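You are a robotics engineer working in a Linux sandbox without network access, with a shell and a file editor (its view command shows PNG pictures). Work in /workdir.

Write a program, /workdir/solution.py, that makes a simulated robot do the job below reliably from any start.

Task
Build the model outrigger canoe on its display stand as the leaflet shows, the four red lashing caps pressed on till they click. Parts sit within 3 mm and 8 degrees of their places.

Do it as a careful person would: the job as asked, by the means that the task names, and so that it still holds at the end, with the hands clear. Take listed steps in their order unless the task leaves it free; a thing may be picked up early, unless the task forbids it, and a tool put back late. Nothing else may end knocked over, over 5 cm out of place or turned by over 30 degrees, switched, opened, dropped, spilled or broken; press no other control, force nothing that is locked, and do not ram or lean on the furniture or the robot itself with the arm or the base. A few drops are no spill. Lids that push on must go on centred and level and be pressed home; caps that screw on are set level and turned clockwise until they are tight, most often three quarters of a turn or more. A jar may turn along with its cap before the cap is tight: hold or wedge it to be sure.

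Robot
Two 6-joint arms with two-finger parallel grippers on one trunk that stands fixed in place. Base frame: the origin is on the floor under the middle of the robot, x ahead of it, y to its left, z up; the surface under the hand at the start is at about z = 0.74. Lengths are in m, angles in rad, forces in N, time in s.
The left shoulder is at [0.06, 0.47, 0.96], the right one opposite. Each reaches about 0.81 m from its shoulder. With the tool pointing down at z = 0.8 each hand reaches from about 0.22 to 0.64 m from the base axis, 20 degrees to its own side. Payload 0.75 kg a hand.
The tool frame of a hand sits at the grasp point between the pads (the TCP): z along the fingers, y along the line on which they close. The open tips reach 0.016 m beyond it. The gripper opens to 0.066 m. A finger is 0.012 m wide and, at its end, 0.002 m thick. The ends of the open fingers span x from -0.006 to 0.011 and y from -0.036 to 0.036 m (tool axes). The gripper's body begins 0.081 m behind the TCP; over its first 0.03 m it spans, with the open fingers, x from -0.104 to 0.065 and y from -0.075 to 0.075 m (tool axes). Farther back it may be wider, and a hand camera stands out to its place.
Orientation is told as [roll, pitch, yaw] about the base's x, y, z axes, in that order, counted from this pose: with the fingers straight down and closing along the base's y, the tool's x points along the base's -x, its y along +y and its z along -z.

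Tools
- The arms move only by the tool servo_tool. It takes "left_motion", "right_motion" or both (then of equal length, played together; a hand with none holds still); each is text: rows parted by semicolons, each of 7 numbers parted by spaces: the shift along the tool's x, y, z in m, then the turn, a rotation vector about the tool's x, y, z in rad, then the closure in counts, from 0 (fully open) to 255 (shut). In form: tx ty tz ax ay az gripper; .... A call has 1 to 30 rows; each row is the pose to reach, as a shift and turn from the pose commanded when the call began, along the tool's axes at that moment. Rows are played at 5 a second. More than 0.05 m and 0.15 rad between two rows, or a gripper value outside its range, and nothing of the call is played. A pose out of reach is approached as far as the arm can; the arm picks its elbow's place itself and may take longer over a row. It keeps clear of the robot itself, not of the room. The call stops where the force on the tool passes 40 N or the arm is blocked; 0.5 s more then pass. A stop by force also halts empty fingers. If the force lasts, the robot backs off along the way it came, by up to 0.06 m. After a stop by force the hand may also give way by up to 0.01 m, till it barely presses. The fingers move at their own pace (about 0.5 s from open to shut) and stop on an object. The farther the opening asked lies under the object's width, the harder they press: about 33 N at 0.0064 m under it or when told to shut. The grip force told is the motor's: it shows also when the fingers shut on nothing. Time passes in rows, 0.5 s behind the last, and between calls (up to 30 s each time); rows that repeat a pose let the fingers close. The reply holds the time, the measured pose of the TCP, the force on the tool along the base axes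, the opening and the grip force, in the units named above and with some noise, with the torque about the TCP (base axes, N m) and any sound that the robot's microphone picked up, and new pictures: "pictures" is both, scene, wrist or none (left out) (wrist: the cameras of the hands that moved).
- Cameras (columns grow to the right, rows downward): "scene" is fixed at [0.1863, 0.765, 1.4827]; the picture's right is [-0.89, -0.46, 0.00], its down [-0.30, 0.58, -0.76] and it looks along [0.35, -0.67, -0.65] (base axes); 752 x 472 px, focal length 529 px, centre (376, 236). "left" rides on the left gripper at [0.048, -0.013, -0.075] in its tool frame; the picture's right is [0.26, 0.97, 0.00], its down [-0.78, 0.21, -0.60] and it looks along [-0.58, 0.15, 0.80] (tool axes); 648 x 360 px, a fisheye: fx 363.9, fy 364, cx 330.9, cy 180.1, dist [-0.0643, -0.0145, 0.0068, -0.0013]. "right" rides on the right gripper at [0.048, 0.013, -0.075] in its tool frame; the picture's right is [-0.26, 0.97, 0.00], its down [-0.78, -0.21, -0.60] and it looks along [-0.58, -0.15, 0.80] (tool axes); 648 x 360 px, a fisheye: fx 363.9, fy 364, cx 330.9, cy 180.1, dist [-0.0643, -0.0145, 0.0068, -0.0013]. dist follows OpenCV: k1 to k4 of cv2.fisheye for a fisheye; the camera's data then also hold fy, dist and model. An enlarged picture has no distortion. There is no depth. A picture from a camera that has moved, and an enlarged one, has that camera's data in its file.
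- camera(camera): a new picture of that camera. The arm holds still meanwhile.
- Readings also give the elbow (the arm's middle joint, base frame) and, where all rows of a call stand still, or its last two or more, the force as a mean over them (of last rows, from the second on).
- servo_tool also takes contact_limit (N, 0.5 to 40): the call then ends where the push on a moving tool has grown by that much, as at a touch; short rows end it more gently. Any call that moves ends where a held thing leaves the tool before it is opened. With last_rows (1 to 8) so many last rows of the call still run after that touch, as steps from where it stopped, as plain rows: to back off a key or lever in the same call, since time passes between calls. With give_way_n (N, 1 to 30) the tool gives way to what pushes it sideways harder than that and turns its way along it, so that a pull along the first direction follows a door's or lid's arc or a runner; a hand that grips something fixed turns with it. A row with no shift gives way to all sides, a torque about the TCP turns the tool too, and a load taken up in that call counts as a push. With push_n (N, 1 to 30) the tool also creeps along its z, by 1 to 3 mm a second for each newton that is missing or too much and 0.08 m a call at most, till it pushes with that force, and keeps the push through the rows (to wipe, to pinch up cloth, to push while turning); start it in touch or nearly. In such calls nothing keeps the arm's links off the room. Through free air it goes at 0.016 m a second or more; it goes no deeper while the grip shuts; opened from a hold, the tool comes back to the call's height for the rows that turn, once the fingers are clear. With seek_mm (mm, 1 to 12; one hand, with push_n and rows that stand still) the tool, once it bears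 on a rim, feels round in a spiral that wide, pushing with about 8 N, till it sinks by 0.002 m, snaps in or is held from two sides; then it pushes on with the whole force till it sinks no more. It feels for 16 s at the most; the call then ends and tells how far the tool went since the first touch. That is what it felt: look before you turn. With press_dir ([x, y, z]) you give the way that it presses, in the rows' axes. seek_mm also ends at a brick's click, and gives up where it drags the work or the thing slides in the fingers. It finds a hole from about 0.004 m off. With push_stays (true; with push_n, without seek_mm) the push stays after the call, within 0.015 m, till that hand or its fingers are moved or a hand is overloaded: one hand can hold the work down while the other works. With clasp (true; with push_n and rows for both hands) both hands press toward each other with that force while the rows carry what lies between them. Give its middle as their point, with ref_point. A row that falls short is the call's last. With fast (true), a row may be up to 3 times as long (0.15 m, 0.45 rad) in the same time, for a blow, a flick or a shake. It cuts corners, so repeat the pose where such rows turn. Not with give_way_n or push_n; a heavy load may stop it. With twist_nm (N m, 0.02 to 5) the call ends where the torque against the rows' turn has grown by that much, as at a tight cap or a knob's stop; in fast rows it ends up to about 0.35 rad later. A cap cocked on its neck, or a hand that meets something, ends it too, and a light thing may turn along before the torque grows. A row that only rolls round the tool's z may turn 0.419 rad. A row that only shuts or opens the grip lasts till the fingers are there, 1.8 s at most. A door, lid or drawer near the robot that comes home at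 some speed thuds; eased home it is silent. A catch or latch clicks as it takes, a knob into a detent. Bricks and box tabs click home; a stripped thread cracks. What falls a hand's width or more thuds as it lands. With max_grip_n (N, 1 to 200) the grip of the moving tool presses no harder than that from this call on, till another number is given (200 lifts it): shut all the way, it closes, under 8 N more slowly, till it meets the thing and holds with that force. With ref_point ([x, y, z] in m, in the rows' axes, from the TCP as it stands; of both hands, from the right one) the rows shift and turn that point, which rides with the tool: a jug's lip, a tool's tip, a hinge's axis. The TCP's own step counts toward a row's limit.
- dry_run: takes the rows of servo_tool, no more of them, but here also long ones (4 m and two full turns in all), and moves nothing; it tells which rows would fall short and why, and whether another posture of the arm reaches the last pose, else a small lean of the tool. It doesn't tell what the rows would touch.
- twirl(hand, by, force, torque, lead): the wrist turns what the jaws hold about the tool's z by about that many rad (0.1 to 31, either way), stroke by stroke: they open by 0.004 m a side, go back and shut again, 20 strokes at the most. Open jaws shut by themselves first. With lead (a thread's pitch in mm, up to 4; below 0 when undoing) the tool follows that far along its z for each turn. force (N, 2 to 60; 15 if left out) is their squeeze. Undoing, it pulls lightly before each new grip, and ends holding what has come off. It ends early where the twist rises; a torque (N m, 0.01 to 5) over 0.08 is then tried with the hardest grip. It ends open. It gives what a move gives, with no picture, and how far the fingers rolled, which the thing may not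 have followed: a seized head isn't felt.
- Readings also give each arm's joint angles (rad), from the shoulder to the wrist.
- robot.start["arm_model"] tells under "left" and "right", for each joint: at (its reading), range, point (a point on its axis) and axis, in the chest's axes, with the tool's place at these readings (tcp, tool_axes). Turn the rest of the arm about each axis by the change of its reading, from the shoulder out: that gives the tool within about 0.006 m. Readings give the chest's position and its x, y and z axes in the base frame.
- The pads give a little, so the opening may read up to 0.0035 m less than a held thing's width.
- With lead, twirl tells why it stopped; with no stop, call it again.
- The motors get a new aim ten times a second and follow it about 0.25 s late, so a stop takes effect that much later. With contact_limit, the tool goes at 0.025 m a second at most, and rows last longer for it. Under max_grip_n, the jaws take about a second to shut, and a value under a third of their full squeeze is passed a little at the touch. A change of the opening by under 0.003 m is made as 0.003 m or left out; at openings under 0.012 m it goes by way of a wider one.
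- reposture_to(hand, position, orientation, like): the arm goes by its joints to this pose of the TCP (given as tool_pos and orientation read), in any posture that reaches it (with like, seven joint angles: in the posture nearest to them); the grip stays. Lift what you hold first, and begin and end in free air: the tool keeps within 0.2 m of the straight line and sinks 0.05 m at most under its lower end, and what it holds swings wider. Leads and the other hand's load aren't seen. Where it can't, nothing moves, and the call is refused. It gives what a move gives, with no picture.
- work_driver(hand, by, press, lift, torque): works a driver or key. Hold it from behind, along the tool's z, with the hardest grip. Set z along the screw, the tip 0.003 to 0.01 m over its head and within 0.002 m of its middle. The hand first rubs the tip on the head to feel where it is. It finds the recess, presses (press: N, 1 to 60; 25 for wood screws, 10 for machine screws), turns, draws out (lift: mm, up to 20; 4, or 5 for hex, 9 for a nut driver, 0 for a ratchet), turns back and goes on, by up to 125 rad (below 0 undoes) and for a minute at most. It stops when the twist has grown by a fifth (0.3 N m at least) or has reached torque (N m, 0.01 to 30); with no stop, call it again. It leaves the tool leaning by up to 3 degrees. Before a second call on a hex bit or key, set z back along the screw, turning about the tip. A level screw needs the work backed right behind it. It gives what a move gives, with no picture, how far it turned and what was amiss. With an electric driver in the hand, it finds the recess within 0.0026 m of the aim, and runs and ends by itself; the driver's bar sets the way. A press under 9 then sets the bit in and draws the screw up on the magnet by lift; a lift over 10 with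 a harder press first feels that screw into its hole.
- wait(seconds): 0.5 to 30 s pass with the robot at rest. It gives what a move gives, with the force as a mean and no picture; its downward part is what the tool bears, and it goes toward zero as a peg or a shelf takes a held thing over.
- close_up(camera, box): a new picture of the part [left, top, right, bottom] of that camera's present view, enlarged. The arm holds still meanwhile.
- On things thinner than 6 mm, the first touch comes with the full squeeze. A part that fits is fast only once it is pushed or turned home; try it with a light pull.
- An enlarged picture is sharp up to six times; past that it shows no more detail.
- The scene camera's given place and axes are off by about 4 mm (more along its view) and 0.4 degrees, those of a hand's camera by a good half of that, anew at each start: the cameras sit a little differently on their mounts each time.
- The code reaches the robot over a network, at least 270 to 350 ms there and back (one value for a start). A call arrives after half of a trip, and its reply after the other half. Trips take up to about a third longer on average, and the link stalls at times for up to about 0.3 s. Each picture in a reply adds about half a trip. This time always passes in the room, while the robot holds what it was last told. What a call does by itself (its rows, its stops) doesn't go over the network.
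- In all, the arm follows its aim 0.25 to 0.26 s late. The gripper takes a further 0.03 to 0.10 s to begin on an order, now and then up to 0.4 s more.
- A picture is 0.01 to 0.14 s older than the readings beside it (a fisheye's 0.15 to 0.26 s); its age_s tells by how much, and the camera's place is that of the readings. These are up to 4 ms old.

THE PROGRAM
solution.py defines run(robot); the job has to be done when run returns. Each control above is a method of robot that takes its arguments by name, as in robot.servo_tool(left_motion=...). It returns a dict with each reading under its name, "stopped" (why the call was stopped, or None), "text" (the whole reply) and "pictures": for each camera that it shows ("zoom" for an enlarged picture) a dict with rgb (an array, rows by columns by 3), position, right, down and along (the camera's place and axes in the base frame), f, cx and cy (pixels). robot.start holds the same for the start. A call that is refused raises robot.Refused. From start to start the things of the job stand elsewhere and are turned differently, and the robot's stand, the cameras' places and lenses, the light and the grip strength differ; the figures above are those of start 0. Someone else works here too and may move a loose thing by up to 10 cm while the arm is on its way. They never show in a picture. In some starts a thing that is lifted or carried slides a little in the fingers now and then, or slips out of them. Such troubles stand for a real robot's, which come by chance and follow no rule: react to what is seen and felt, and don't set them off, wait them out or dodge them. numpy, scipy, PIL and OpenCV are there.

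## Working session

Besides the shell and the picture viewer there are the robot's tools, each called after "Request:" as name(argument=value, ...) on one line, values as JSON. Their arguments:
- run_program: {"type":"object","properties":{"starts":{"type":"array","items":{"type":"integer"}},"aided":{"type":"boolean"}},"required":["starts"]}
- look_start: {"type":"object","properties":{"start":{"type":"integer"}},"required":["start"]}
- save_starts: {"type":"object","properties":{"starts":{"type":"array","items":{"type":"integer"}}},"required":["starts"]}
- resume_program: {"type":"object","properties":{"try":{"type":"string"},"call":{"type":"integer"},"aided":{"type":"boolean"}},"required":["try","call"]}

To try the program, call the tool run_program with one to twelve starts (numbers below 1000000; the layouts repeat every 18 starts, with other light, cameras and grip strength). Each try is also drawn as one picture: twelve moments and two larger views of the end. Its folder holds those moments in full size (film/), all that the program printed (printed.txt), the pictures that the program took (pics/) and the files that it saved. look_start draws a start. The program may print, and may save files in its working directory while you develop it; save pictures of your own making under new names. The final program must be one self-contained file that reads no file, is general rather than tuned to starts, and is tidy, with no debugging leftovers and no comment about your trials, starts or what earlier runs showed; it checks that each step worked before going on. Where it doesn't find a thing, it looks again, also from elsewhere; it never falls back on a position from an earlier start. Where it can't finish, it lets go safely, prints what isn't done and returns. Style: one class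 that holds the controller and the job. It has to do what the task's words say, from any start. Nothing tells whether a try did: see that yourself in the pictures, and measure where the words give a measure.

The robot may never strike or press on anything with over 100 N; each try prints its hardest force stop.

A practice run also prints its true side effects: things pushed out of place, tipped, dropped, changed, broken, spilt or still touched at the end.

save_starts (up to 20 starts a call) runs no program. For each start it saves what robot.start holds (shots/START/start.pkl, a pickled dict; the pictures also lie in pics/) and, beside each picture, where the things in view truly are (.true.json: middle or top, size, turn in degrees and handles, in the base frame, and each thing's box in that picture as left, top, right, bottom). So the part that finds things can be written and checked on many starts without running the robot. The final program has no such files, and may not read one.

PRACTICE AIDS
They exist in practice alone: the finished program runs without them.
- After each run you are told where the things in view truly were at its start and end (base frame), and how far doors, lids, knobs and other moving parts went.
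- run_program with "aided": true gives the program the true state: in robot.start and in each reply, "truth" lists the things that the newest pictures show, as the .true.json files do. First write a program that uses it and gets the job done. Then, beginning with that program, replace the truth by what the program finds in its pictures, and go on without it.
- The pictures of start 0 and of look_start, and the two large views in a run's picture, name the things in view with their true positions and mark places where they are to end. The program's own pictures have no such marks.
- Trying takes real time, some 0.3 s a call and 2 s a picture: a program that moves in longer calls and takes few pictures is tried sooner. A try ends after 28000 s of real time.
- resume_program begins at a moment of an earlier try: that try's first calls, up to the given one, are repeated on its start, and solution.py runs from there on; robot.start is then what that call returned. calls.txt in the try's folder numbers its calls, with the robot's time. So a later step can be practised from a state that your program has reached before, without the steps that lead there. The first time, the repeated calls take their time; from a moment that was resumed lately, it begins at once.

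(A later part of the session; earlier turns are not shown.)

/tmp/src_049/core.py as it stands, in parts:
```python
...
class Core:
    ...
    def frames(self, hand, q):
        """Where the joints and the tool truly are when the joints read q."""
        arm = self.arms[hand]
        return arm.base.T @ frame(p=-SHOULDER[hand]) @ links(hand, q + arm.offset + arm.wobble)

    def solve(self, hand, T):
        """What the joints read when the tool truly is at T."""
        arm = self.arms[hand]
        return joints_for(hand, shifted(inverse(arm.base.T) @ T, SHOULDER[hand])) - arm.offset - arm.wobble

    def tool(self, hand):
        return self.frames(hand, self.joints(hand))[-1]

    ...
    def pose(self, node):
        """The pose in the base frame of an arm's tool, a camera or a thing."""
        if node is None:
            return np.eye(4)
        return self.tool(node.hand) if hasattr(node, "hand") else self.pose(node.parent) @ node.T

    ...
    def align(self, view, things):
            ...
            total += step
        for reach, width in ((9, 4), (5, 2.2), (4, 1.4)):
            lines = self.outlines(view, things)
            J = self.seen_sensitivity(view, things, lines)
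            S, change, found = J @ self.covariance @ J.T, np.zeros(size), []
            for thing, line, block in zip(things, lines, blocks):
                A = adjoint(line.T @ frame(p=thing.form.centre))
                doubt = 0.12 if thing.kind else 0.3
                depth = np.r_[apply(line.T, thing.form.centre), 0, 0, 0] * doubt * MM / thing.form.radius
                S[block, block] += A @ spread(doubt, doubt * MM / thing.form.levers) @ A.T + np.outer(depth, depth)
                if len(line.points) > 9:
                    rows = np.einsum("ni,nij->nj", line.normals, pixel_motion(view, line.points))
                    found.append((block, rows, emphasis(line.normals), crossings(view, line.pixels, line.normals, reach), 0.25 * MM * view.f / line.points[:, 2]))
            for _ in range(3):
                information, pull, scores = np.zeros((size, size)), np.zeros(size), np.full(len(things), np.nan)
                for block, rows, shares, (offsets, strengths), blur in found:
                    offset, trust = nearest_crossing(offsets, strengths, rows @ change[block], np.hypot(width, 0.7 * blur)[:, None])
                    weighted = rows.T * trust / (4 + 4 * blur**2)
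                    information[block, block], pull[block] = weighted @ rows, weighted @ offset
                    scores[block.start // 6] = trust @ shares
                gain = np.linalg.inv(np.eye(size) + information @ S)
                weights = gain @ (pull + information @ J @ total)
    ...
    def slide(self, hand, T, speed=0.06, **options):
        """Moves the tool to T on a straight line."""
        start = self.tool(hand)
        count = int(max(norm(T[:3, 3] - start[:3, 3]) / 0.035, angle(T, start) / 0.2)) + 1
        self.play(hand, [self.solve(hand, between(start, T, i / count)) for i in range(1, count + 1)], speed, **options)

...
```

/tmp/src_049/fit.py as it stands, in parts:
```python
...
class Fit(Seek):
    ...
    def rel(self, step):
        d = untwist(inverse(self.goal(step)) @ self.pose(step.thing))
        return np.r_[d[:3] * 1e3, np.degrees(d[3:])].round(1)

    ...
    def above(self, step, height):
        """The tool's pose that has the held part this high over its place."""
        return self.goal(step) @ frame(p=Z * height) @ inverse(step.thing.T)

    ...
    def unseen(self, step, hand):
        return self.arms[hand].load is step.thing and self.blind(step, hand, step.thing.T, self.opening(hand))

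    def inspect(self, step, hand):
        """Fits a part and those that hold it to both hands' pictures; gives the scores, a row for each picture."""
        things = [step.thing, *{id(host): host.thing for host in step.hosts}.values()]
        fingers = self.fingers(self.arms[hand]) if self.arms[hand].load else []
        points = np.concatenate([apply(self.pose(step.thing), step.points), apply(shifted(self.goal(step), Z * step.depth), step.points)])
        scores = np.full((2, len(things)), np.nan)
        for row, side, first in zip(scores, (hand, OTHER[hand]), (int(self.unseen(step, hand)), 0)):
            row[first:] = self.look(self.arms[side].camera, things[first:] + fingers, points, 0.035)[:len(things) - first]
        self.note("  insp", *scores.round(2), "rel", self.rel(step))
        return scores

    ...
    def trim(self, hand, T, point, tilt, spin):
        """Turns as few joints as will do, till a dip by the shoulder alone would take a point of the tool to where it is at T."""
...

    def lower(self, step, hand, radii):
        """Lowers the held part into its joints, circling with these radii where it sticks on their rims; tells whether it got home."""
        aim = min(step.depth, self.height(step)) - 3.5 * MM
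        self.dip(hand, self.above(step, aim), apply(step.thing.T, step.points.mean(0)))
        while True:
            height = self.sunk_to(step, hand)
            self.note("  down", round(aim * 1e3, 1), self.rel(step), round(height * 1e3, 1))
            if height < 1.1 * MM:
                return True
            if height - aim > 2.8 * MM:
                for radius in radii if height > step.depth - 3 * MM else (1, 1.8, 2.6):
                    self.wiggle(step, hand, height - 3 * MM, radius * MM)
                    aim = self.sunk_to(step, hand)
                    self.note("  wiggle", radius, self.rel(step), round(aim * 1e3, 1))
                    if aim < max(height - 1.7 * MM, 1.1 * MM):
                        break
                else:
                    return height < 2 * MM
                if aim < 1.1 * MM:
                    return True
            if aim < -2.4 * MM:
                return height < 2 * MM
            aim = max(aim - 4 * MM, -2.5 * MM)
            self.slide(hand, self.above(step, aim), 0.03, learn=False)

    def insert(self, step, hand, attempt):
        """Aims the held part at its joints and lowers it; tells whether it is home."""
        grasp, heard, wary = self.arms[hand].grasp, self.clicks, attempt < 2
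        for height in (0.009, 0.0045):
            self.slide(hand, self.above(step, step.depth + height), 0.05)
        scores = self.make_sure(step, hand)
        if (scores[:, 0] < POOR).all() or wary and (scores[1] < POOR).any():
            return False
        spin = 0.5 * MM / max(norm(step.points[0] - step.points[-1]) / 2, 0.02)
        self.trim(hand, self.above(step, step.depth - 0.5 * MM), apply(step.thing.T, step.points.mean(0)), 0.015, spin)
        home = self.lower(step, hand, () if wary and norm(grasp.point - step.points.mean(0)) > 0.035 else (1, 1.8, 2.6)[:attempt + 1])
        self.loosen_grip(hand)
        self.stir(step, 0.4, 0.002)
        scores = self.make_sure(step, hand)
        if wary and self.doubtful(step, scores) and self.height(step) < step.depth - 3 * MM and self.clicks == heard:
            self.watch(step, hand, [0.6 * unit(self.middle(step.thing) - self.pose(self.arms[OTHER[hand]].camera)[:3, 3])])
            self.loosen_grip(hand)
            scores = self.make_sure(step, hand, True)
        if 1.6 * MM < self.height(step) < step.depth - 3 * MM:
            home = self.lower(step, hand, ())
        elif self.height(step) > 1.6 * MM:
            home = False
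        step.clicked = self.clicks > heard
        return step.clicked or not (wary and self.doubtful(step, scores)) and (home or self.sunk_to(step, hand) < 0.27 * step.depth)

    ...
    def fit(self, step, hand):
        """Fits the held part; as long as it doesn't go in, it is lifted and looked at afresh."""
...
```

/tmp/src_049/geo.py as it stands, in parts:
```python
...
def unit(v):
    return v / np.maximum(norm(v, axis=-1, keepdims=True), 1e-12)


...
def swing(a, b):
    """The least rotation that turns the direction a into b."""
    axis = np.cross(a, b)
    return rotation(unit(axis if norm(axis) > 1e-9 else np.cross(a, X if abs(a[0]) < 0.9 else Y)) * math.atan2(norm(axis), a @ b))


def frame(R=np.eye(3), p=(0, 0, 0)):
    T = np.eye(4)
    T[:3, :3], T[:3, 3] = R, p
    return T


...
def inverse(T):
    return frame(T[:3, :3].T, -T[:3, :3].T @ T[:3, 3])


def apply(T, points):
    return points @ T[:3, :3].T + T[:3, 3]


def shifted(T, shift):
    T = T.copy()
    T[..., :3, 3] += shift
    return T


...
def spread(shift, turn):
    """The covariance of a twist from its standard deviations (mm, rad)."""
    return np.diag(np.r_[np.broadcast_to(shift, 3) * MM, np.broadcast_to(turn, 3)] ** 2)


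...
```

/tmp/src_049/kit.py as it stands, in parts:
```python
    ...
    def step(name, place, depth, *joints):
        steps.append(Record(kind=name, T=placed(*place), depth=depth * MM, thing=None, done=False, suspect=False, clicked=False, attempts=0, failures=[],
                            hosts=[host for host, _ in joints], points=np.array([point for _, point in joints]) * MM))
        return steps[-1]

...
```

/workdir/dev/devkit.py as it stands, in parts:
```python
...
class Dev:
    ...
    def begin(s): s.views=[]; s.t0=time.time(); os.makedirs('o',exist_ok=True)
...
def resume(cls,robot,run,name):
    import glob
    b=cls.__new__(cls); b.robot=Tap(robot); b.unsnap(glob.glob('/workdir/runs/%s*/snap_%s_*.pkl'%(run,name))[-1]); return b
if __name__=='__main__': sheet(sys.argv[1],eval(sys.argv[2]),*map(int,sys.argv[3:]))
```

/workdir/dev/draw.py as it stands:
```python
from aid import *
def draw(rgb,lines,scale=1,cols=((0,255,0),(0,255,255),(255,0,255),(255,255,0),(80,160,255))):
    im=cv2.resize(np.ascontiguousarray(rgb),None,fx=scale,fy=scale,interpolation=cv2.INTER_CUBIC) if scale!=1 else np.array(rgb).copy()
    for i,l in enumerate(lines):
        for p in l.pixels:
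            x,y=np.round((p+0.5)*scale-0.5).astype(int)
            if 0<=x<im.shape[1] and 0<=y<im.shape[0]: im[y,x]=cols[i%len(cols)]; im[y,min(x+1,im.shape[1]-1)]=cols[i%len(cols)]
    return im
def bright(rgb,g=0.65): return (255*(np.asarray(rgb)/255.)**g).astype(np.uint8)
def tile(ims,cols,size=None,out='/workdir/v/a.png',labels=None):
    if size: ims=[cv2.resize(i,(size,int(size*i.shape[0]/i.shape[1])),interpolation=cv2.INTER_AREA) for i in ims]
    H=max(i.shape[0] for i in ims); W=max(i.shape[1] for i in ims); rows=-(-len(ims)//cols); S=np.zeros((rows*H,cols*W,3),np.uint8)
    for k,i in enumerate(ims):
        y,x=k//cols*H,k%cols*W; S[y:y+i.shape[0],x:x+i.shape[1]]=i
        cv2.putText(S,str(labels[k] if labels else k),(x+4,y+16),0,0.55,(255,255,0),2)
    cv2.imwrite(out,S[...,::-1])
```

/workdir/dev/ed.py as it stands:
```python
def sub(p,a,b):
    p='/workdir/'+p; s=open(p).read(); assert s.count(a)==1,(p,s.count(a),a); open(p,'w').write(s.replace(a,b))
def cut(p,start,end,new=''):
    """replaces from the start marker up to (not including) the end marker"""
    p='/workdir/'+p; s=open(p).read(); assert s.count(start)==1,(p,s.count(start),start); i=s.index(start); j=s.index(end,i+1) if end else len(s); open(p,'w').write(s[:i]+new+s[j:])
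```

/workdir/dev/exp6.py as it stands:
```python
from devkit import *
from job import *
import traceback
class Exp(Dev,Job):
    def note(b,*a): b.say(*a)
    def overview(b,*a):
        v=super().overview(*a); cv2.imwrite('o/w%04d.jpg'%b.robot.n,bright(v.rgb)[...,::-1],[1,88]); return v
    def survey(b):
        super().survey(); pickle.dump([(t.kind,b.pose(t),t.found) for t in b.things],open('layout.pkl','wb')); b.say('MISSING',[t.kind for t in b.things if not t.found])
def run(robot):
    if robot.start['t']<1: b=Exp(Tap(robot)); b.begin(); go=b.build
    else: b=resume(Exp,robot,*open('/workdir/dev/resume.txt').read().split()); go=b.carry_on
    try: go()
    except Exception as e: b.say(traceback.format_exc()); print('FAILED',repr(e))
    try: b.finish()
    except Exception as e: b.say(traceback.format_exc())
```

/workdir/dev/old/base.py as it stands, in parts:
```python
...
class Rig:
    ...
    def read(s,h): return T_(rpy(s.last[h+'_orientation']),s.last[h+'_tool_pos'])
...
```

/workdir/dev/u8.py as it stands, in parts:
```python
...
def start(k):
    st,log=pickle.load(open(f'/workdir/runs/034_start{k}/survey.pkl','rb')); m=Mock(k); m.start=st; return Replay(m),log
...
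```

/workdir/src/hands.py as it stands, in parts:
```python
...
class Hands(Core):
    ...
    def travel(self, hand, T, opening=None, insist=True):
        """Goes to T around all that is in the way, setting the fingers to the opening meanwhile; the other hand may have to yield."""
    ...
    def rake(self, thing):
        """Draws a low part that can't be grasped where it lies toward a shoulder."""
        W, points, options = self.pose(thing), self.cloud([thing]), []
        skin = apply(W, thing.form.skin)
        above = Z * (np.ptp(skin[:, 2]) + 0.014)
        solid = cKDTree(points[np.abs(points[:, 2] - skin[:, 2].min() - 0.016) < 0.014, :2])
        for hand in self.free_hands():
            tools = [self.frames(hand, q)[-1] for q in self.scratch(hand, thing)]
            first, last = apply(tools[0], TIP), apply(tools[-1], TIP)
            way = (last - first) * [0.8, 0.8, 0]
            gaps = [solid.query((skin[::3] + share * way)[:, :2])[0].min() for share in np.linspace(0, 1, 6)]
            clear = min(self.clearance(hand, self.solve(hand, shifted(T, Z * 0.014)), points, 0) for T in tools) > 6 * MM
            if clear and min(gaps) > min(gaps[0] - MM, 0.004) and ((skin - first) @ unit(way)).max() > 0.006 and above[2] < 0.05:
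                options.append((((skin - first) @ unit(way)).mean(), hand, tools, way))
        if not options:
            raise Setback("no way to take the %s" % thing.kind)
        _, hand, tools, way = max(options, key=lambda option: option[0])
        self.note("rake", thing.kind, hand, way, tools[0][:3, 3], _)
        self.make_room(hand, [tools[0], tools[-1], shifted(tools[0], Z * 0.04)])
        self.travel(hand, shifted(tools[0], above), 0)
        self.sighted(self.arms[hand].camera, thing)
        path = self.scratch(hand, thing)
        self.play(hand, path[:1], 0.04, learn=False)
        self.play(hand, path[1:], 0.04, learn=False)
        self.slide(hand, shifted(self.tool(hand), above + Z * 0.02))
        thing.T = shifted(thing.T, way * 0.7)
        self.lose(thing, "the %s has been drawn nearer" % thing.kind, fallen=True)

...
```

```bash
cd /workdir; for r in runs/04[0-9]_* runs/050_*; do [ -f $r/log.txt ] || continue; awk -v r=$r '/-----/{k=$4" "$5} /  down /{ if(!first[k]++ ) {} ; print r,k,$0}' $r/log.txt; done | grep "sail\|paddle\|stern\|prow" | awk '{key=$1" "$2" "$3; n[key]++; if($7>8.4 && $NF-$7>2.8) s[key]=s[key]" "$NF} END{for(k in n) if(s[k]!="") print k, s[k]}' | sort | cut -c1-150
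```

```text
runs/040_start33 16 stern  15.2 15.1 15.1
runs/040_start33 17 paddle  15.8
runs/041_start54 19 large_sail  15.1
runs/041_start55 20 small_sail  15.5 17.3 16.3 16.4
runs/041_start58 15 prow  15.1
runs/041_start58 16 stern  15.3 15.1 15.1 13.6
runs/041_start59 20 small_sail  14.4 14.8 12.1 14.2
runs/041_start63 17 paddle  15.9
runs/041_start64 16 stern  15.0 15.8 15.3
runs/041_start64 20 small_sail  13.9
runs/041_start65 15 prow  16.0
runs/041_start65 20 small_sail  14.4 15.0
runs/046_start56 15 prow  14.6
runs/046_start56 19 large_sail  14.3
runs/046_start56 20 small_sail  13.7
runs/046_start61 16 stern  15.6 15.3
runs/046_start62 16 stern  15.3 15.3 15.6
runs/046_start62 17 paddle  15.9
runs/046_start62 18 paddle  16.7
runs/046_start62 19 large_sail  13.4
runs/046_start66 18 paddle  16.2
runs/046_start67 16 stern  15.0
runs/046_start67 17 paddle  18.9
runs/046_start67 19 large_sail  14.6
runs/046_start68 17 paddle  16.5
runs/046_start68 20 small_sail  16.1
runs/050_start80 16 stern  15.1
runs/050_start80 19 large_sail  14.1 13.7
runs/050_start87 17 paddle  16.4
runs/050_start91 20 small_sail  15.9 16.7 17.0 17.1 16.6 17.0 16.0 16.4 15.9
runs/050_start99 20 small_sail  15.4 16.1 16.6 17.7 16.6 16.9 15.9 16.6 14.9
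```

```bash
cd /workdir; export OMP_NUM_THREADS=1 OPENBLAS_NUM_THREADS=1; export PYTHONPATH=$PYTHONPATH:/workdir/dev; python - <<'E'
from ed import *
sub('src/fit.py','''    def lower(self, step, hand, radii):
        """Lowers the held part into its joints, circling with these radii where it sticks on their rims; tells whether it got home."""
''','''    def take_aim(self, step, hand):
        spin = 0.5 * MM / max(norm(step.points[0] - step.points[-1]) / 2, 0.02)
        self.trim(hand, self.above(step, step.depth - 0.5 * MM), apply(step.thing.T, step.points.mean(0)), 0.015, spin)

    def hop(self, step, hand, height):
        """Aims anew a joint that only the other hand's camera sees: the height at which it seems to touch tells how far from that camera it is."""
        W, pad = self.pose(step.thing), apply(self.tool(hand), PAD)
        joint = apply(W, step.points[0])
        ray = unit(joint - self.pose(self.arms[OTHER[hand]].camera)[:3, 3])
        felt = joint + ray * np.clip((step.depth - height) / ray[2], -7 * MM, 7 * MM)
        R = swing(unit(joint - pad), unit(felt - pad))
        self.note("  hop", ray.round(2), ((felt - joint) * 1e3).round(1))
        step.thing.T = inverse(self.tool(hand)) @ frame(R, felt - R @ joint) @ W
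        self.slide(hand, shifted(self.tool(hand), Z * 8 * MM), 0.04, learn=False)
        self.slide(hand, self.above(step, step.depth + 4.5 * MM), 0.05)
        self.take_aim(step, hand)

    def lower(self, step, hand, radii, hops=0):
        """Lowers the held part into its joints, circling with these radii where it sticks on their rims; tells whether it got home."""
''')
sub('src/fit.py','''            if height - aim > 2.8 * MM:
                for radius''','''            if height - aim > 2.8 * MM:
                if hops and 1.1 * MM < abs(height - step.depth + 0.3 * MM) < 5 * MM:
                    self.hop(step, hand, height)
                    return self.lower(step, hand, radii, hops - 1)
                for radius''')
sub('src/fit.py','''        spin = 0.5 * MM / max(norm(step.points[0] - step.points[-1]) / 2, 0.02)
        self.trim(hand, self.above(step, step.depth - 0.5 * MM), apply(step.thing.T, step.points.mean(0)), 0.015, spin)
        home = self.lower(step, hand, () if wary and norm(grasp.point - step.points.mean(0)) > 0.035 else (1, 1.8, 2.6)[:attempt + 1])
''','''        self.take_aim(step, hand)
        radii = () if wary and norm(grasp.point - step.points.mean(0)) > 0.035 else (1, 1.8, 2.6)[:attempt + 1]
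        home = self.lower(step, hand, radii, 2 * self.unseen(step, hand))
''')
sub('src/fit.py','''"rel", self.rel(step))
        return scores''','''"rel", self.rel(step), (apply(step.thing.T, step.points[0]) * 1e3).round(1))
        return scores''')
sub('dev/exp6.py',"b=resume(Exp,robot,*open('/workdir/dev/resume.txt').read().split())","b=resume(Exp,robot,*[l.split()[:2] for l in open('/workdir/dev/resume.txt') if abs(float(l.split()[2])-robot.start['t'])<4][0])")
E
ls runs/050_start91/snap_step19* runs/050_start99/snap_step19*; grep -n "^\[1095\|^\[1024" runs/050_start91/log.txt runs/050_start99/log.txt | head -4
printf "050_start91 step19 1984\n050_start99 step19 1925\n050_start74 step4 496\n" > dev/resume.txt; cat solution.py; grep -n "^277\b\|^ *277" runs/050_start74/calls.txt | cut -c1-200; head -5 runs/050_start74/calls.txt | cut -c1-200
```

```text
runs/050_start91/snap_step19_1095.pkl
runs/050_start99/snap_step19_1024.pkl
runs/050_start91/log.txt:503:[1095 1984s]   insp [0.64 0.82] [0.79 0.69] rel [-1.  -0.4 -0.2  0.1  3.4  0.4]
runs/050_start91/log.txt:504:[1095 1984s] ----- 20 small_sail
runs/050_start91/log.txt:505:[1095 1984s] plan 5.96 left [ 0.  0. 37.] [ 0.612  0.612 -0.5  ] handover
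runs/050_start99/log.txt:459:[1024 1925s]   insp [0.65 0.84] [0.77 0.78] rel [-0.7 -0.4 -1.1 -0.2  2.8  0.2]
import sys; sys.path.insert(0,'/workdir/dev')
from exp6 import run
277:277 497.1 s close_up
1 0.9 s reposture_to
2 2.0 s servo_tool
3 3.0 s reposture_to
4 4.0 s servo_tool
5 7.9 s servo_tool
```

```bash
cd /workdir; export OMP_NUM_THREADS=1 OPENBLAS_NUM_THREADS=1; export PYTHONPATH=$PYTHONPATH:/workdir/dev; python - <<'E'
from ed import *
sub('dev/devkit.py',"snap_%s_*.pkl'%(run,name))[-1]","snap_%s*.pkl'%(run,name))[-1]")
cut('dev/exp6.py','def run(robot):',"    try: go()",'''    stop=None
    def snap(b,name):
        super().snap(name)
        if name==b.stop: raise RuntimeError('stop')
def run(robot):
    if robot.start['t']<1: b=Exp(Tap(robot)); b.begin(); go=b.build
    else:
        line=[l.split() for l in open('/workdir/dev/resume.txt') if abs(float(l.split()[2])-robot.start['t'])<6][0]
        b=resume(Exp,robot,*line[:2]); go=b.carry_on; Exp.stop=line[3]
''')
E
cat dev/exp6.py; grep -n "^289 \|^1095 " runs/050_start74/calls.txt runs/050_start91/calls.txt; grep "^1024 " runs/050_start99/calls.txt
printf "050_start91 step19_ 1987 step20\n050_start99 step19_ 1927 step20\n050_start74 step5_289 531 step5\n" > dev/resume.txt
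```

```text
from devkit import *
from job import *
import traceback
class Exp(Dev,Job):
    def note(b,*a): b.say(*a)
    def overview(b,*a):
        v=super().overview(*a); cv2.imwrite('o/w%04d.jpg'%b.robot.n,bright(v.rgb)[...,::-1],[1,88]); return v
    def survey(b):
        super().survey(); pickle.dump([(t.kind,b.pose(t),t.found) for t in b.things],open('layout.pkl','wb')); b.say('MISSING',[t.kind for t in b.things if not t.found])
    stop=None
    def snap(b,name):
        super().snap(name)
        if name==b.stop: raise RuntimeError('stop')
def run(robot):
    if robot.start['t']<1: b=Exp(Tap(robot)); b.begin(); go=b.build
    else:
        line=[l.split() for l in open('/workdir/dev/resume.txt') if abs(float(l.split()[2])-robot.start['t'])<6][0]
        b=resume(Exp,robot,*line[:2]); go=b.carry_on; Exp.stop=line[3]
    try: go()
    except Exception as e: b.say(traceback.format_exc()); print('FAILED',repr(e))
    try: b.finish()
    except Exception as e: b.say(traceback.format_exc())
runs/050_start74/calls.txt:289:289 530.4 s close_up
runs/050_start74/calls.txt:1095:1095 2029.4 s servo_tool
runs/050_start91/calls.txt:289:289 548.5 s close_up
runs/050_start91/calls.txt:1095:1095 1986.8 s close_up
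1024 1928.2 s close_up
```

Request:
resume_program(try="050_start74", call=289)

```text
start 74: the program ran to its end; ended at 543 s after 1 calls; force stops 1, the hardest at 40 N; side effects: none; picture: runs/051_start74/film.png
truly, at the start (base frame, m): canoe display stand middle [0.567, 0.05, 0.758], turned -90.0 degrees; canoe hull middle [0.359, 0.063, 0.769], turned 91.0 degrees; outrigger float middle [0.431, 0.082, 0.769], turned -90.0 degrees; outrigger boom middle [0.575, -0.213, 0.749], turned -83.0 degrees; outrigger boom middle [0.559, -0.259, 0.749], turned -94.0 degrees; canoe seat middle [0.693, -0.2, 0.751], turned -146.0 degrees; canoe seat middle [0.385, -0.295, 0.751], turned 6.0 degrees; canoe seat middle [0.577, -0.156, 0.751], turned 123.0 degrees; bamboo platform middle [0.519, -0.486, 0.749], turned 25.0 degrees; tiki figure middle [0.596, 0.23, 0.764], turned -164.0 degrees; little drum middle [0.684, 0.31, 0.755], turned -43.0 degrees; carved prow middle [0.336, 0.328, 0.746], turned -85.0 degrees; tall stern post middle [0.51, 0.462, 0.791], turned -90.0 degrees; paddle middle [0.435, 0.45, 0.799], turned -90.0 degrees; paddle middle [0.435, 0.37, 0.799], turned -90.0 degrees; large beige sail middle [0.61, 0.443, 0.873], turned -90.0 degrees
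truly, at the end (base frame, m): canoe display stand middle [0.385, 0.026, 0.758], turned -92.0 degrees; canoe hull middle [0.439, 0.024, 0.791], turned 88.0 degrees; outrigger float middle [0.324, 0.027, 0.791], turned -92.0 degrees; outrigger boom middle [0.575, -0.213, 0.749], turned -83.0 degrees; outrigger boom middle [0.559, -0.259, 0.749], turned -94.0 degrees; canoe seat middle [0.723, -0.106, 0.751], turned -149.0 degrees; canoe seat middle [0.437, -0.022, 0.799], turned -93.0 degrees; canoe seat middle [0.439, 0.024, 0.799], turned -92.0 degrees; bamboo platform middle [0.519, -0.486, 0.749], turned 25.0 degrees; tiki figure middle [0.596, 0.23, 0.764], turned -164.0 degrees; little drum middle [0.684, 0.31, 0.755], turned -43.0 degrees; carved prow middle [0.336, 0.328, 0.746], turned -85.0 degrees; tall stern post middle [0.51, 0.462, 0.791], turned -90.0 degrees; paddle middle [0.435, 0.45, 0.799], turned -90.0 degrees; paddle middle [0.435, 0.37, 0.799], turned -90.0 degrees; large beige sail middle [0.61, 0.443, 0.873], turned -90.0 degrees
At 530 s: out of the right hand's reach
At 530 s: out of the right hand's reach
At 530 s: out of the right hand's reach
At 530 s: out of the right hand's reach
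At 530 s: out of the right hand's reach
At 530 s: out of the right hand's reach
At 530 s: out of the right hand's reach
At 530 s: out of the right hand's reach
FAILED RuntimeError('stop')
Not done: seat, boom, boom, cap, cap, cap, cap, platform, tiki, drum, prow, stern, paddle, paddle, large_sail, small_sail, click of a cap, click of a cap, click of a cap, click of a cap
not done [5, 6, 7, 8, 9, 10, 11, 12, 13, 14, 15, 16, 17, 18, 19, 20] cpu 8 real 14 ['111776']
```

Request:
resume_program(try="050_start91", call=1095)

```text
start 91: the program ran to its end; ended at 2161 s after 109 calls; force stops 0; side effects: none; picture: runs/052_start91/film.png
truly, at the start (base frame, m): canoe display stand middle [0.642, 0.091, 0.758], turned -95.0 degrees; canoe hull middle [0.408, 0.067, 0.769], turned -93.0 degrees; outrigger float middle [0.484, 0.117, 0.769], turned -95.0 degrees; outrigger boom middle [0.711, -0.241, 0.749], turned -73.0 degrees; outrigger boom middle [0.448, -0.477, 0.749], turned 56.0 degrees; canoe seat middle [0.527, -0.167, 0.751], turned -110.0 degrees; canoe seat middle [0.441, -0.214, 0.751], turned -1.0 degrees; canoe seat middle [0.424, -0.309, 0.751], turned -173.0 degrees; bamboo platform middle [0.662, -0.444, 0.749], turned 148.0 degrees; tiki figure middle [0.604, 0.391, 0.764], turned 85.0 degrees; little drum middle [0.403, 0.512, 0.755], turned 40.0 degrees; carved prow middle [0.563, 0.315, 0.763], turned -90.0 degrees; tall stern post middle [0.56, 0.462, 0.791], turned -90.0 degrees; paddle middle [0.485, 0.45, 0.799], turned -90.0 degrees; paddle middle [0.485, 0.37, 0.799], turned -90.0 degrees; large beige sail middle [0.66, 0.443, 0.873], turned -90.0 degrees
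truly, at the end (base frame, m): canoe display stand middle [0.448, 0.004, 0.758], turned -86.0 degrees; canoe hull middle [0.501, 0.009, 0.791], turned -86.0 degrees; outrigger float middle [0.386, 0.0, 0.791], turned -86.0 degrees; outrigger boom middle [0.437, 0.09, 0.811], turned 94.0 degrees; outrigger boom middle [0.45, -0.08, 0.811], turned -86.0 degrees; canoe seat middle [0.505, -0.037, 0.799], turned 94.0 degrees; canoe seat middle [0.501, 0.009, 0.799], turned 94.0 degrees; canoe seat middle [0.498, 0.055, 0.799], turned 94.0 degrees; bamboo platform middle [0.444, 0.005, 0.821], turned -86.0 degrees; tiki figure middle [0.441, 0.041, 0.845], turned -86.0 degrees; little drum middle [0.446, -0.03, 0.836], turned 29.0 degrees; carved prow middle [0.486, 0.214, 0.809], turned -86.0 degrees; tall stern post middle [0.515, -0.183, 0.833], turned -86.0 degrees; paddle middle [0.433, 0.132, 0.809], turned 93.0 degrees; paddle middle [0.452, -0.124, 0.809], turned -86.0 degrees; large beige sail middle [0.495, 0.089, 0.915], turned -86.0 degrees
FAILED RuntimeError('stop')
The canoe is built.
not done [] cpu 24 real 265 ['256224']
```

```bash
cd /workdir; cut -c1-170 runs/052_start91/log.txt | head -70; echo; cut -c1-200 runs/051_start74/log.txt | head -8
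```

```text
[1095 1984s] ----- 20 small_sail
[1095 1984s] plan 5.96 left [ 0.  0. 37.] [ 0.612  0.612 -0.5  ] handover
[1098 1997s]   sighted small_sail [0.775]
[1100 2000s]   sighted small_sail [0.779 0.783 0.77 ]
[1102 2004s] grip small_sail left 9.6 10.1
[1108 2022s]   REGAIN small_sail [0.74 0.74] [0.75 0.73] [ 0.2 -0.2  0.1 -5.4 -0.3 -8.3]
[1110 2029s]   sighted small_sail [0.555]
[1112 2032s]   sighted small_sail [0.593 0.715 0.843]
[1114 2035s] grip small_sail right 6.1 6.7
[1118 2045s] plan 2.53 right [  0.   0. 137.] [-0.407  0.    -0.914] None
[1123 2062s]   REGAIN small_sail [0.59 0.76] [0.43 0.69] [ -0.1  -0.4   2.5 -20.4  -3.7  11.3]
[1125 2062s]   insp [ nan 0.86] [0.48 0.75] rel [ 1.5 -8.9 30.4 -2.4 -0.2  0.2] [-49.1  -2.7 130.6]
[1128 2067s]   insp [ nan 0.86] [0.4  0.58] rel [ 2.  -9.2 29.2 -2.6 -0.3  0. ] [-49.3  -2.8 130.7]
[1130 2067s]   REGAIN small_sail [0.6  0.74] [0.4  0.71] [ 0.6 -0.1 -0.1 -1.6 -2.  -2.6]
[1132 2067s]   insp [ nan 0.86] [0.64 0.72] rel [  1.6 -10.7  29.   -3.1  -0.2  -0.3] [-49.1  -4.2 131.1]
[1136 2074s]   insp [ nan 0.85] [0.65 0.79] rel [-2.6 -0.7 20.2 -0.2  0.5 -0.2] [-48.6  -5.  131.1]
[1139 2080s]   trimmed 3 [-0.2 -0.1  0.  -0.  -1.   0.3] 11.7
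[1142 2081s]   insp [ nan 0.87] [0.64 0.79] rel [ 0.2  0.4 16.1 -0.8 -0.1 -0.8] [-48.6  -5.8 131.1]
[1142 2081s]   down 10.5 [ 0.3  1.6 15.5 -0.6  0.2 -0.6] 16.1
[1142 2081s]   hop [ 0.87 -0.33 -0.37] [ 4.9 -1.8 -2.1]
[1151 2095s]   trimmed 6 [ 0.5  0.1  0.   0.6 -0.4 -0.9] 8.8
[1154 2096s]   insp [ nan 0.86] [0.57 0.73] rel [ 1.1 -1.5 14.1 -0.6 -0.6  1.1] [-51.3  -1.2 132.1]
[1154 2096s]   down 10.5 [ 1.  -0.2 13.1 -0.4 -0.5  1.2] 14.1
[1156 2096s]   insp [ nan 0.86] [0.65 0.74] rel [ 0.  -3.3 14.9 -1.7  0.6  3.6] [-49.9  -3.2 131.4]
[1161 2104s]   REGAIN small_sail [0.57 0.76] [0.53 0.74] [ -1.5  -0.3   1.1 -20.6 -11.6  39. ]
[1163 2104s]   insp [ nan 0.86] [0.73 0.74] rel [ 0.1 -3.9 36.1 -1.4 -0.3  1.9] [-48.7  -7.2 130.1]
[1166 2110s]   insp [ nan 0.87] [0.62 0.72] rel [-0.1 -0.4 37.6 -0.3 -0.5  2.3] [-49.3  -4.2 130.3]
[1170 2115s]   insp [ nan 0.87] [0.59 0.82] rel [-0.1 -0.  17.   0.  -0.1  0.1] [-49.1  -4.1 130.3]
[1171 2118s]   trimmed 1 [-0.4 -0.4  0.   0.2  0.2 -0.7] 3.5
[1174 2119s]   insp [ nan 0.87] [0.63 0.79] rel [-1.3  0.5 17.3  0.3 -0.5  0.6] [-49.2  -4.9 130.2]
[1174 2119s]   down 10.5 [-0.9  1.2 16.7  0.5  0.   0.9] 17.3
[1174 2119s]   hop [ 0.55 -0.64 -0.54] [ 3.4 -4.  -3.3]
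[1179 2127s]   trimmed 3 [-0.7  0.3  0.   0.3 -0.3 -0.4] 6.0
[1182 2128s]   insp [ nan 0.87] [0.66 0.84] rel [ 0.3 -1.  10.7 -0.6 -0.5  0.2] [-53.9  -0.9 131.8]
[1182 2128s]   down 10.5 [ 1.2 -0.8 10.1 -0.7 -0.4  0.6] 10.7
[1185 2132s]   insp [ nan 0.87] [0.64 0.82] rel [-0.  -1.   7.8 -0.1 -0.9  0. ] [-55.3  -0.9 131.1]
[1185 2132s]   down 6.5 [-0.9 -0.3  6.8 -0.1  0.   0.4] 7.8
[1188 2135s]   insp [ nan 0.87] [0.63 0.83] rel [ 0.1 -1.   5.5  0.2 -0.8  0. ] [-55.2  -0.7 131. ]
[1188 2135s]   down 2.5 [-0.7 -0.8  3.9  0.1  0.1  0.3] 5.5
[1191 2139s]   insp [ nan 0.87] [0.64 0.82] rel [ 0.3 -0.4  2.4  0.1 -0.7 -0.2] [-53.9  -0.4 131.7]
[1191 2139s]   wiggle 1 [ 1.1 -0.8  1.  -0.1 -0.3  0. ] 2.4
[1194 2142s]   insp [ nan 0.87] [0.66 0.84] rel [-0.3 -0.5 -0.6  0.  -0.5 -0.3] [-55.1  -0.9 131.2]
[1194 2142s]   down -1.6 [-0.8  0.2 -1.5  0.   0.3 -0.2] -0.6
[1196 2142s]   insp [ nan 0.87] [0.66 0.84] rel [-0.8 -0.8 -0.4 -0.2 -0.3  0.4] [-54.6  -1.2 130.7]
[1200 2148s]   REGAIN small_sail [0.52 0.8 ] [0.39 0.76] [-1.1  0.5  0.4  1.1 56.6 11.6]
[1202 2148s]   insp [0.35 0.83] [0.68 0.83] rel [-1.  -0.   0.2 -0.2  2.9  0.8] [127.5  54.8  45.9]
[1202 2148s] Traceback (most recent call last):
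  File "/workdir/dev/exp6.py", line 19, in run
    try: go()
         ~~^^
  File "/workdir/src/job.py", line 301, in carry_on
    self.snap("step%d" % [other is step for other in self.steps].index(True))
    ~~~~~~~~~^^^^^^^^^^^^^^^^^^^^^^^^^^^^^^^^^^^^^^^^^^^^^^^^^^^^^^^^^^^^^^^^
  File "/workdir/dev/exp6.py", line 13, in snap
    if name==b.stop: raise RuntimeError('stop')
                     ^^^^^^^^^^^^^^^^^^^^^^^^^^
RuntimeError: stop


[289 530s] ----- 5 seat
[289 530s] rake seat right [-0.058 -0.031 -0.   ] [ 0.735 -0.111  0.773] 0.014244349827283825
[289 530s] SETBACK Setback("out of the right hand's reach")
[289 530s] rake seat right [-0.058 -0.031 -0.   ] [ 0.735 -0.111  0.773] 0.014244349827283825
[289 530s] SETBACK Setback("out of the right hand's reach")
[289 530s] rake seat right [-0.058 -0.031 -0.   ] [ 0.735 -0.111  0.773] 0.014244349827283825
[289 530s] SETBACK Setback("out of the right hand's reach")
[289 530s] rake seat right [-0.058 -0.031 -0.   ] [ 0.735 -0.111  0.773] 0.014244349827283825
```

```bash
cd /workdir; export OMP_NUM_THREADS=1 OPENBLAS_NUM_THREADS=1; export PYTHONPATH=$PYTHONPATH:/workdir/dev; python - <<'E'
from ed import *
sub('src/hands.py','''        self.travel(hand, shifted(tools[0], above), 0)
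''','''        self.travel(hand, self.frames(hand, self.solve(hand, tools[0]) - np.eye(6)[1] * above[2] / 0.7)[-1], 0)
''')
sub('src/core.py','''                depth = np.r_[apply(line.T, thing.form.centre), 0, 0, 0] * doubt * MM / thing.form.radius
                S[block, block] += A @ spread(doubt, doubt * MM / thing.form.levers) @ A.T + np.outer(depth, depth)
                if len(line.points) > 9:
''','''                S[block, block] += A @ spread(doubt, doubt * MM / thing.form.levers) @ A.T
                if len(line.points) > 9:
                    depth = np.r_[line.points.mean(0), 0, 0, 0] * doubt * MM / min(thing.form.radius, 2 * norm(line.points.std(0)))
                    S[block, block] += np.outer(depth, depth)
''')
E
sed -n '/^def outline/,/^def /p' src/sight.py | head -40
```

```text
def outline(view, form, T, covers=(), count=300):
    """Points on those edges of the shape at T (camera frame) that the view should show."""
    E = form.edges
    to_eye = unit(inverse(T)[:3, 3] - (E[:, 0] + E[:, 1]) / 2)
    one, two = (E[:, 2] * to_eye).sum(1), (E[:, 3] * to_eye).sum(1)
    rim = ((one > 0) != (two > 0)) & (E[:, 3].any(1) | (one > 0.2))
    edge = np.nonzero(rim | (one > 0.05) & (two > 0.05) & form.sharp)[0]
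    a, b = apply(T, E[edge, 0]), apply(T, E[edge, 1])
    lengths = norm(np.cross(b - a, unit(a + b)), axis=1) * view.f / np.maximum((a + b)[:, 2] / 2, 0.04)
    run = np.r_[0, np.cumsum(lengths)]
    at = np.arange(2, run[-1], 4)
    k = np.searchsorted(run, at) - 1
    edge, share = edge[k], (at - run[k]) / lengths[k]
    local = E[edge, 0] + share[:, None] * (E[edge, 1] - E[edge, 0])
    points = apply(T, local)
    shown = inside(view, points)
    for cut in form.cuts:
        shown &= ~((local > cut[:, 0]) & (local < cut[:, 1])).all(1)
    keep = thinned(unhidden(points, thinned(np.nonzero(shown)[0], 2 * count), [(form, T, -0.2 * MM), *covers]), count)
    edge, points = edge[keep], points[keep]
    ways = unit(E[edge, 1] - E[edge, 0])
    pixels = project(view, points)
    along = unit(project(view, points + 1e-4 * ways @ T[:3, :3].T) - pixels)
    return Record(edge=edge, share=share[keep], local=local[keep], ways=ways, points=points, pixels=pixels, normals=along[:, ::-1] * [-1, 1])


def emphasis(normals):
```

Request:
resume_program(try="050_start74", call=289)

```text
start 74: the program ran to its end; ended at 544 s after 1 calls; force stops 0; side effects: none; picture: runs/053_start74/film.png
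truly, at the start (base frame, m): canoe display stand middle [0.567, 0.05, 0.758], turned -90.0 degrees; canoe hull middle [0.359, 0.063, 0.769], turned 91.0 degrees; outrigger float middle [0.431, 0.082, 0.769], turned -90.0 degrees; outrigger boom middle [0.575, -0.213, 0.749], turned -83.0 degrees; outrigger boom middle [0.559, -0.259, 0.749], turned -94.0 degrees; canoe seat middle [0.693, -0.2, 0.751], turned -146.0 degrees; canoe seat middle [0.385, -0.295, 0.751], turned 6.0 degrees; canoe seat middle [0.577, -0.156, 0.751], turned 123.0 degrees; bamboo platform middle [0.519, -0.486, 0.749], turned 25.0 degrees; tiki figure middle [0.596, 0.23, 0.764], turned -164.0 degrees; little drum middle [0.684, 0.31, 0.755], turned -43.0 degrees; carved prow middle [0.336, 0.328, 0.746], turned -85.0 degrees; tall stern post middle [0.51, 0.462, 0.791], turned -90.0 degrees; paddle middle [0.435, 0.45, 0.799], turned -90.0 degrees; paddle middle [0.435, 0.37, 0.799], turned -90.0 degrees; large beige sail middle [0.61, 0.443, 0.873], turned -90.0 degrees
truly, at the end (base frame, m): canoe display stand middle [0.385, 0.026, 0.758], turned -92.0 degrees; canoe hull middle [0.439, 0.024, 0.791], turned 88.0 degrees; outrigger float middle [0.324, 0.027, 0.791], turned -92.0 degrees; outrigger boom middle [0.575, -0.213, 0.749], turned -83.0 degrees; outrigger boom middle [0.559, -0.259, 0.749], turned -94.0 degrees; canoe seat middle [0.723, -0.106, 0.751], turned -149.0 degrees; canoe seat middle [0.437, -0.022, 0.799], turned -93.0 degrees; canoe seat middle [0.439, 0.024, 0.799], turned -92.0 degrees; bamboo platform middle [0.519, -0.486, 0.749], turned 25.0 degrees; tiki figure middle [0.596, 0.23, 0.764], turned -164.0 degrees; little drum middle [0.684, 0.31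, 0.755], turned -43.0 degrees; carved prow middle [0.336, 0.328, 0.746], turned -85.0 degrees; tall stern post middle [0.51, 0.462, 0.791], turned -90.0 degrees; paddle middle [0.435, 0.45, 0.799], turned -90.0 degrees; paddle middle [0.435, 0.37, 0.799], turned -90.0 degrees; large beige sail middle [0.61, 0.443, 0.873], turned -90.0 degrees
At 530 s: out of the right hand's reach
At 530 s: out of the right hand's reach
At 530 s: out of the right hand's reach
At 530 s: out of the right hand's reach
At 530 s: out of the right hand's reach
At 530 s: out of the right hand's reach
At 530 s: out of the right hand's reach
At 530 s: out of the right hand's reach
FAILED RuntimeError('stop')
Not done: seat, boom, boom, cap, cap, cap, cap, platform, tiki, drum, prow, stern, paddle, paddle, large_sail, small_sail, click of a cap, click of a cap, click of a cap, click of a cap
not done [5, 6, 7, 8, 9, 10, 11, 12, 13, 14, 15, 16, 17, 18, 19, 20] cpu 10 real 15 ['112200']
```

Request:
resume_program(try="050_start91", call=1095)

```text
start 91: the program ran to its end; ended at 2196 s after 136 calls; force stops 0; side effects: none; picture: runs/054_start91/film.png
truly, at the start (base frame, m): canoe display stand middle [0.642, 0.091, 0.758], turned -95.0 degrees; canoe hull middle [0.408, 0.067, 0.769], turned -93.0 degrees; outrigger float middle [0.484, 0.117, 0.769], turned -95.0 degrees; outrigger boom middle [0.711, -0.241, 0.749], turned -73.0 degrees; outrigger boom middle [0.448, -0.477, 0.749], turned 56.0 degrees; canoe seat middle [0.527, -0.167, 0.751], turned -110.0 degrees; canoe seat middle [0.441, -0.214, 0.751], turned -1.0 degrees; canoe seat middle [0.424, -0.309, 0.751], turned -173.0 degrees; bamboo platform middle [0.662, -0.444, 0.749], turned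 148.0 degrees; tiki figure middle [0.604, 0.391, 0.764], turned 85.0 degrees; little drum middle [0.403, 0.512, 0.755], turned 40.0 degrees; carved prow middle [0.563, 0.315, 0.763], turned -90.0 degrees; tall stern post middle [0.56, 0.462, 0.791], turned -90.0 degrees; paddle middle [0.485, 0.45, 0.799], turned -90.0 degrees; paddle middle [0.485, 0.37, 0.799], turned -90.0 degrees; large beige sail middle [0.66, 0.443, 0.873], turned -90.0 degrees
truly, at the end (base frame, m): canoe display stand middle [0.448, 0.004, 0.758], turned -86.0 degrees; canoe hull middle [0.502, 0.009, 0.791], turned -85.0 degrees; outrigger float middle [0.386, 0.0, 0.791], turned -86.0 degrees; outrigger boom middle [0.437, 0.09, 0.811], turned 94.0 degrees; outrigger boom middle [0.451, -0.08, 0.811], turned -86.0 degrees; canoe seat middle [0.506, -0.037, 0.799], turned 95.0 degrees; canoe seat middle [0.502, 0.009, 0.799], turned 95.0 degrees; canoe seat middle [0.498, 0.055, 0.799], turned 95.0 degrees; bamboo platform middle [0.444, 0.006, 0.821], turned -86.0 degrees; tiki figure middle [0.442, 0.041, 0.845], turned -86.0 degrees; little drum middle [0.447, -0.03, 0.836], turned 29.0 degrees; carved prow middle [0.485, 0.214, 0.809], turned -85.0 degrees; tall stern post middle [0.518, -0.183, 0.833], turned -85.0 degrees; paddle middle [0.433, 0.132, 0.809], turned 93.0 degrees; paddle middle [0.452, -0.124, 0.809], turned -86.0 degrees; large beige sail middle [0.494, 0.089, 0.915], turned -85.0 degrees
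FAILED RuntimeError('stop')
The canoe is built.
not done [] cpu 39 real 343 ['255812']
```

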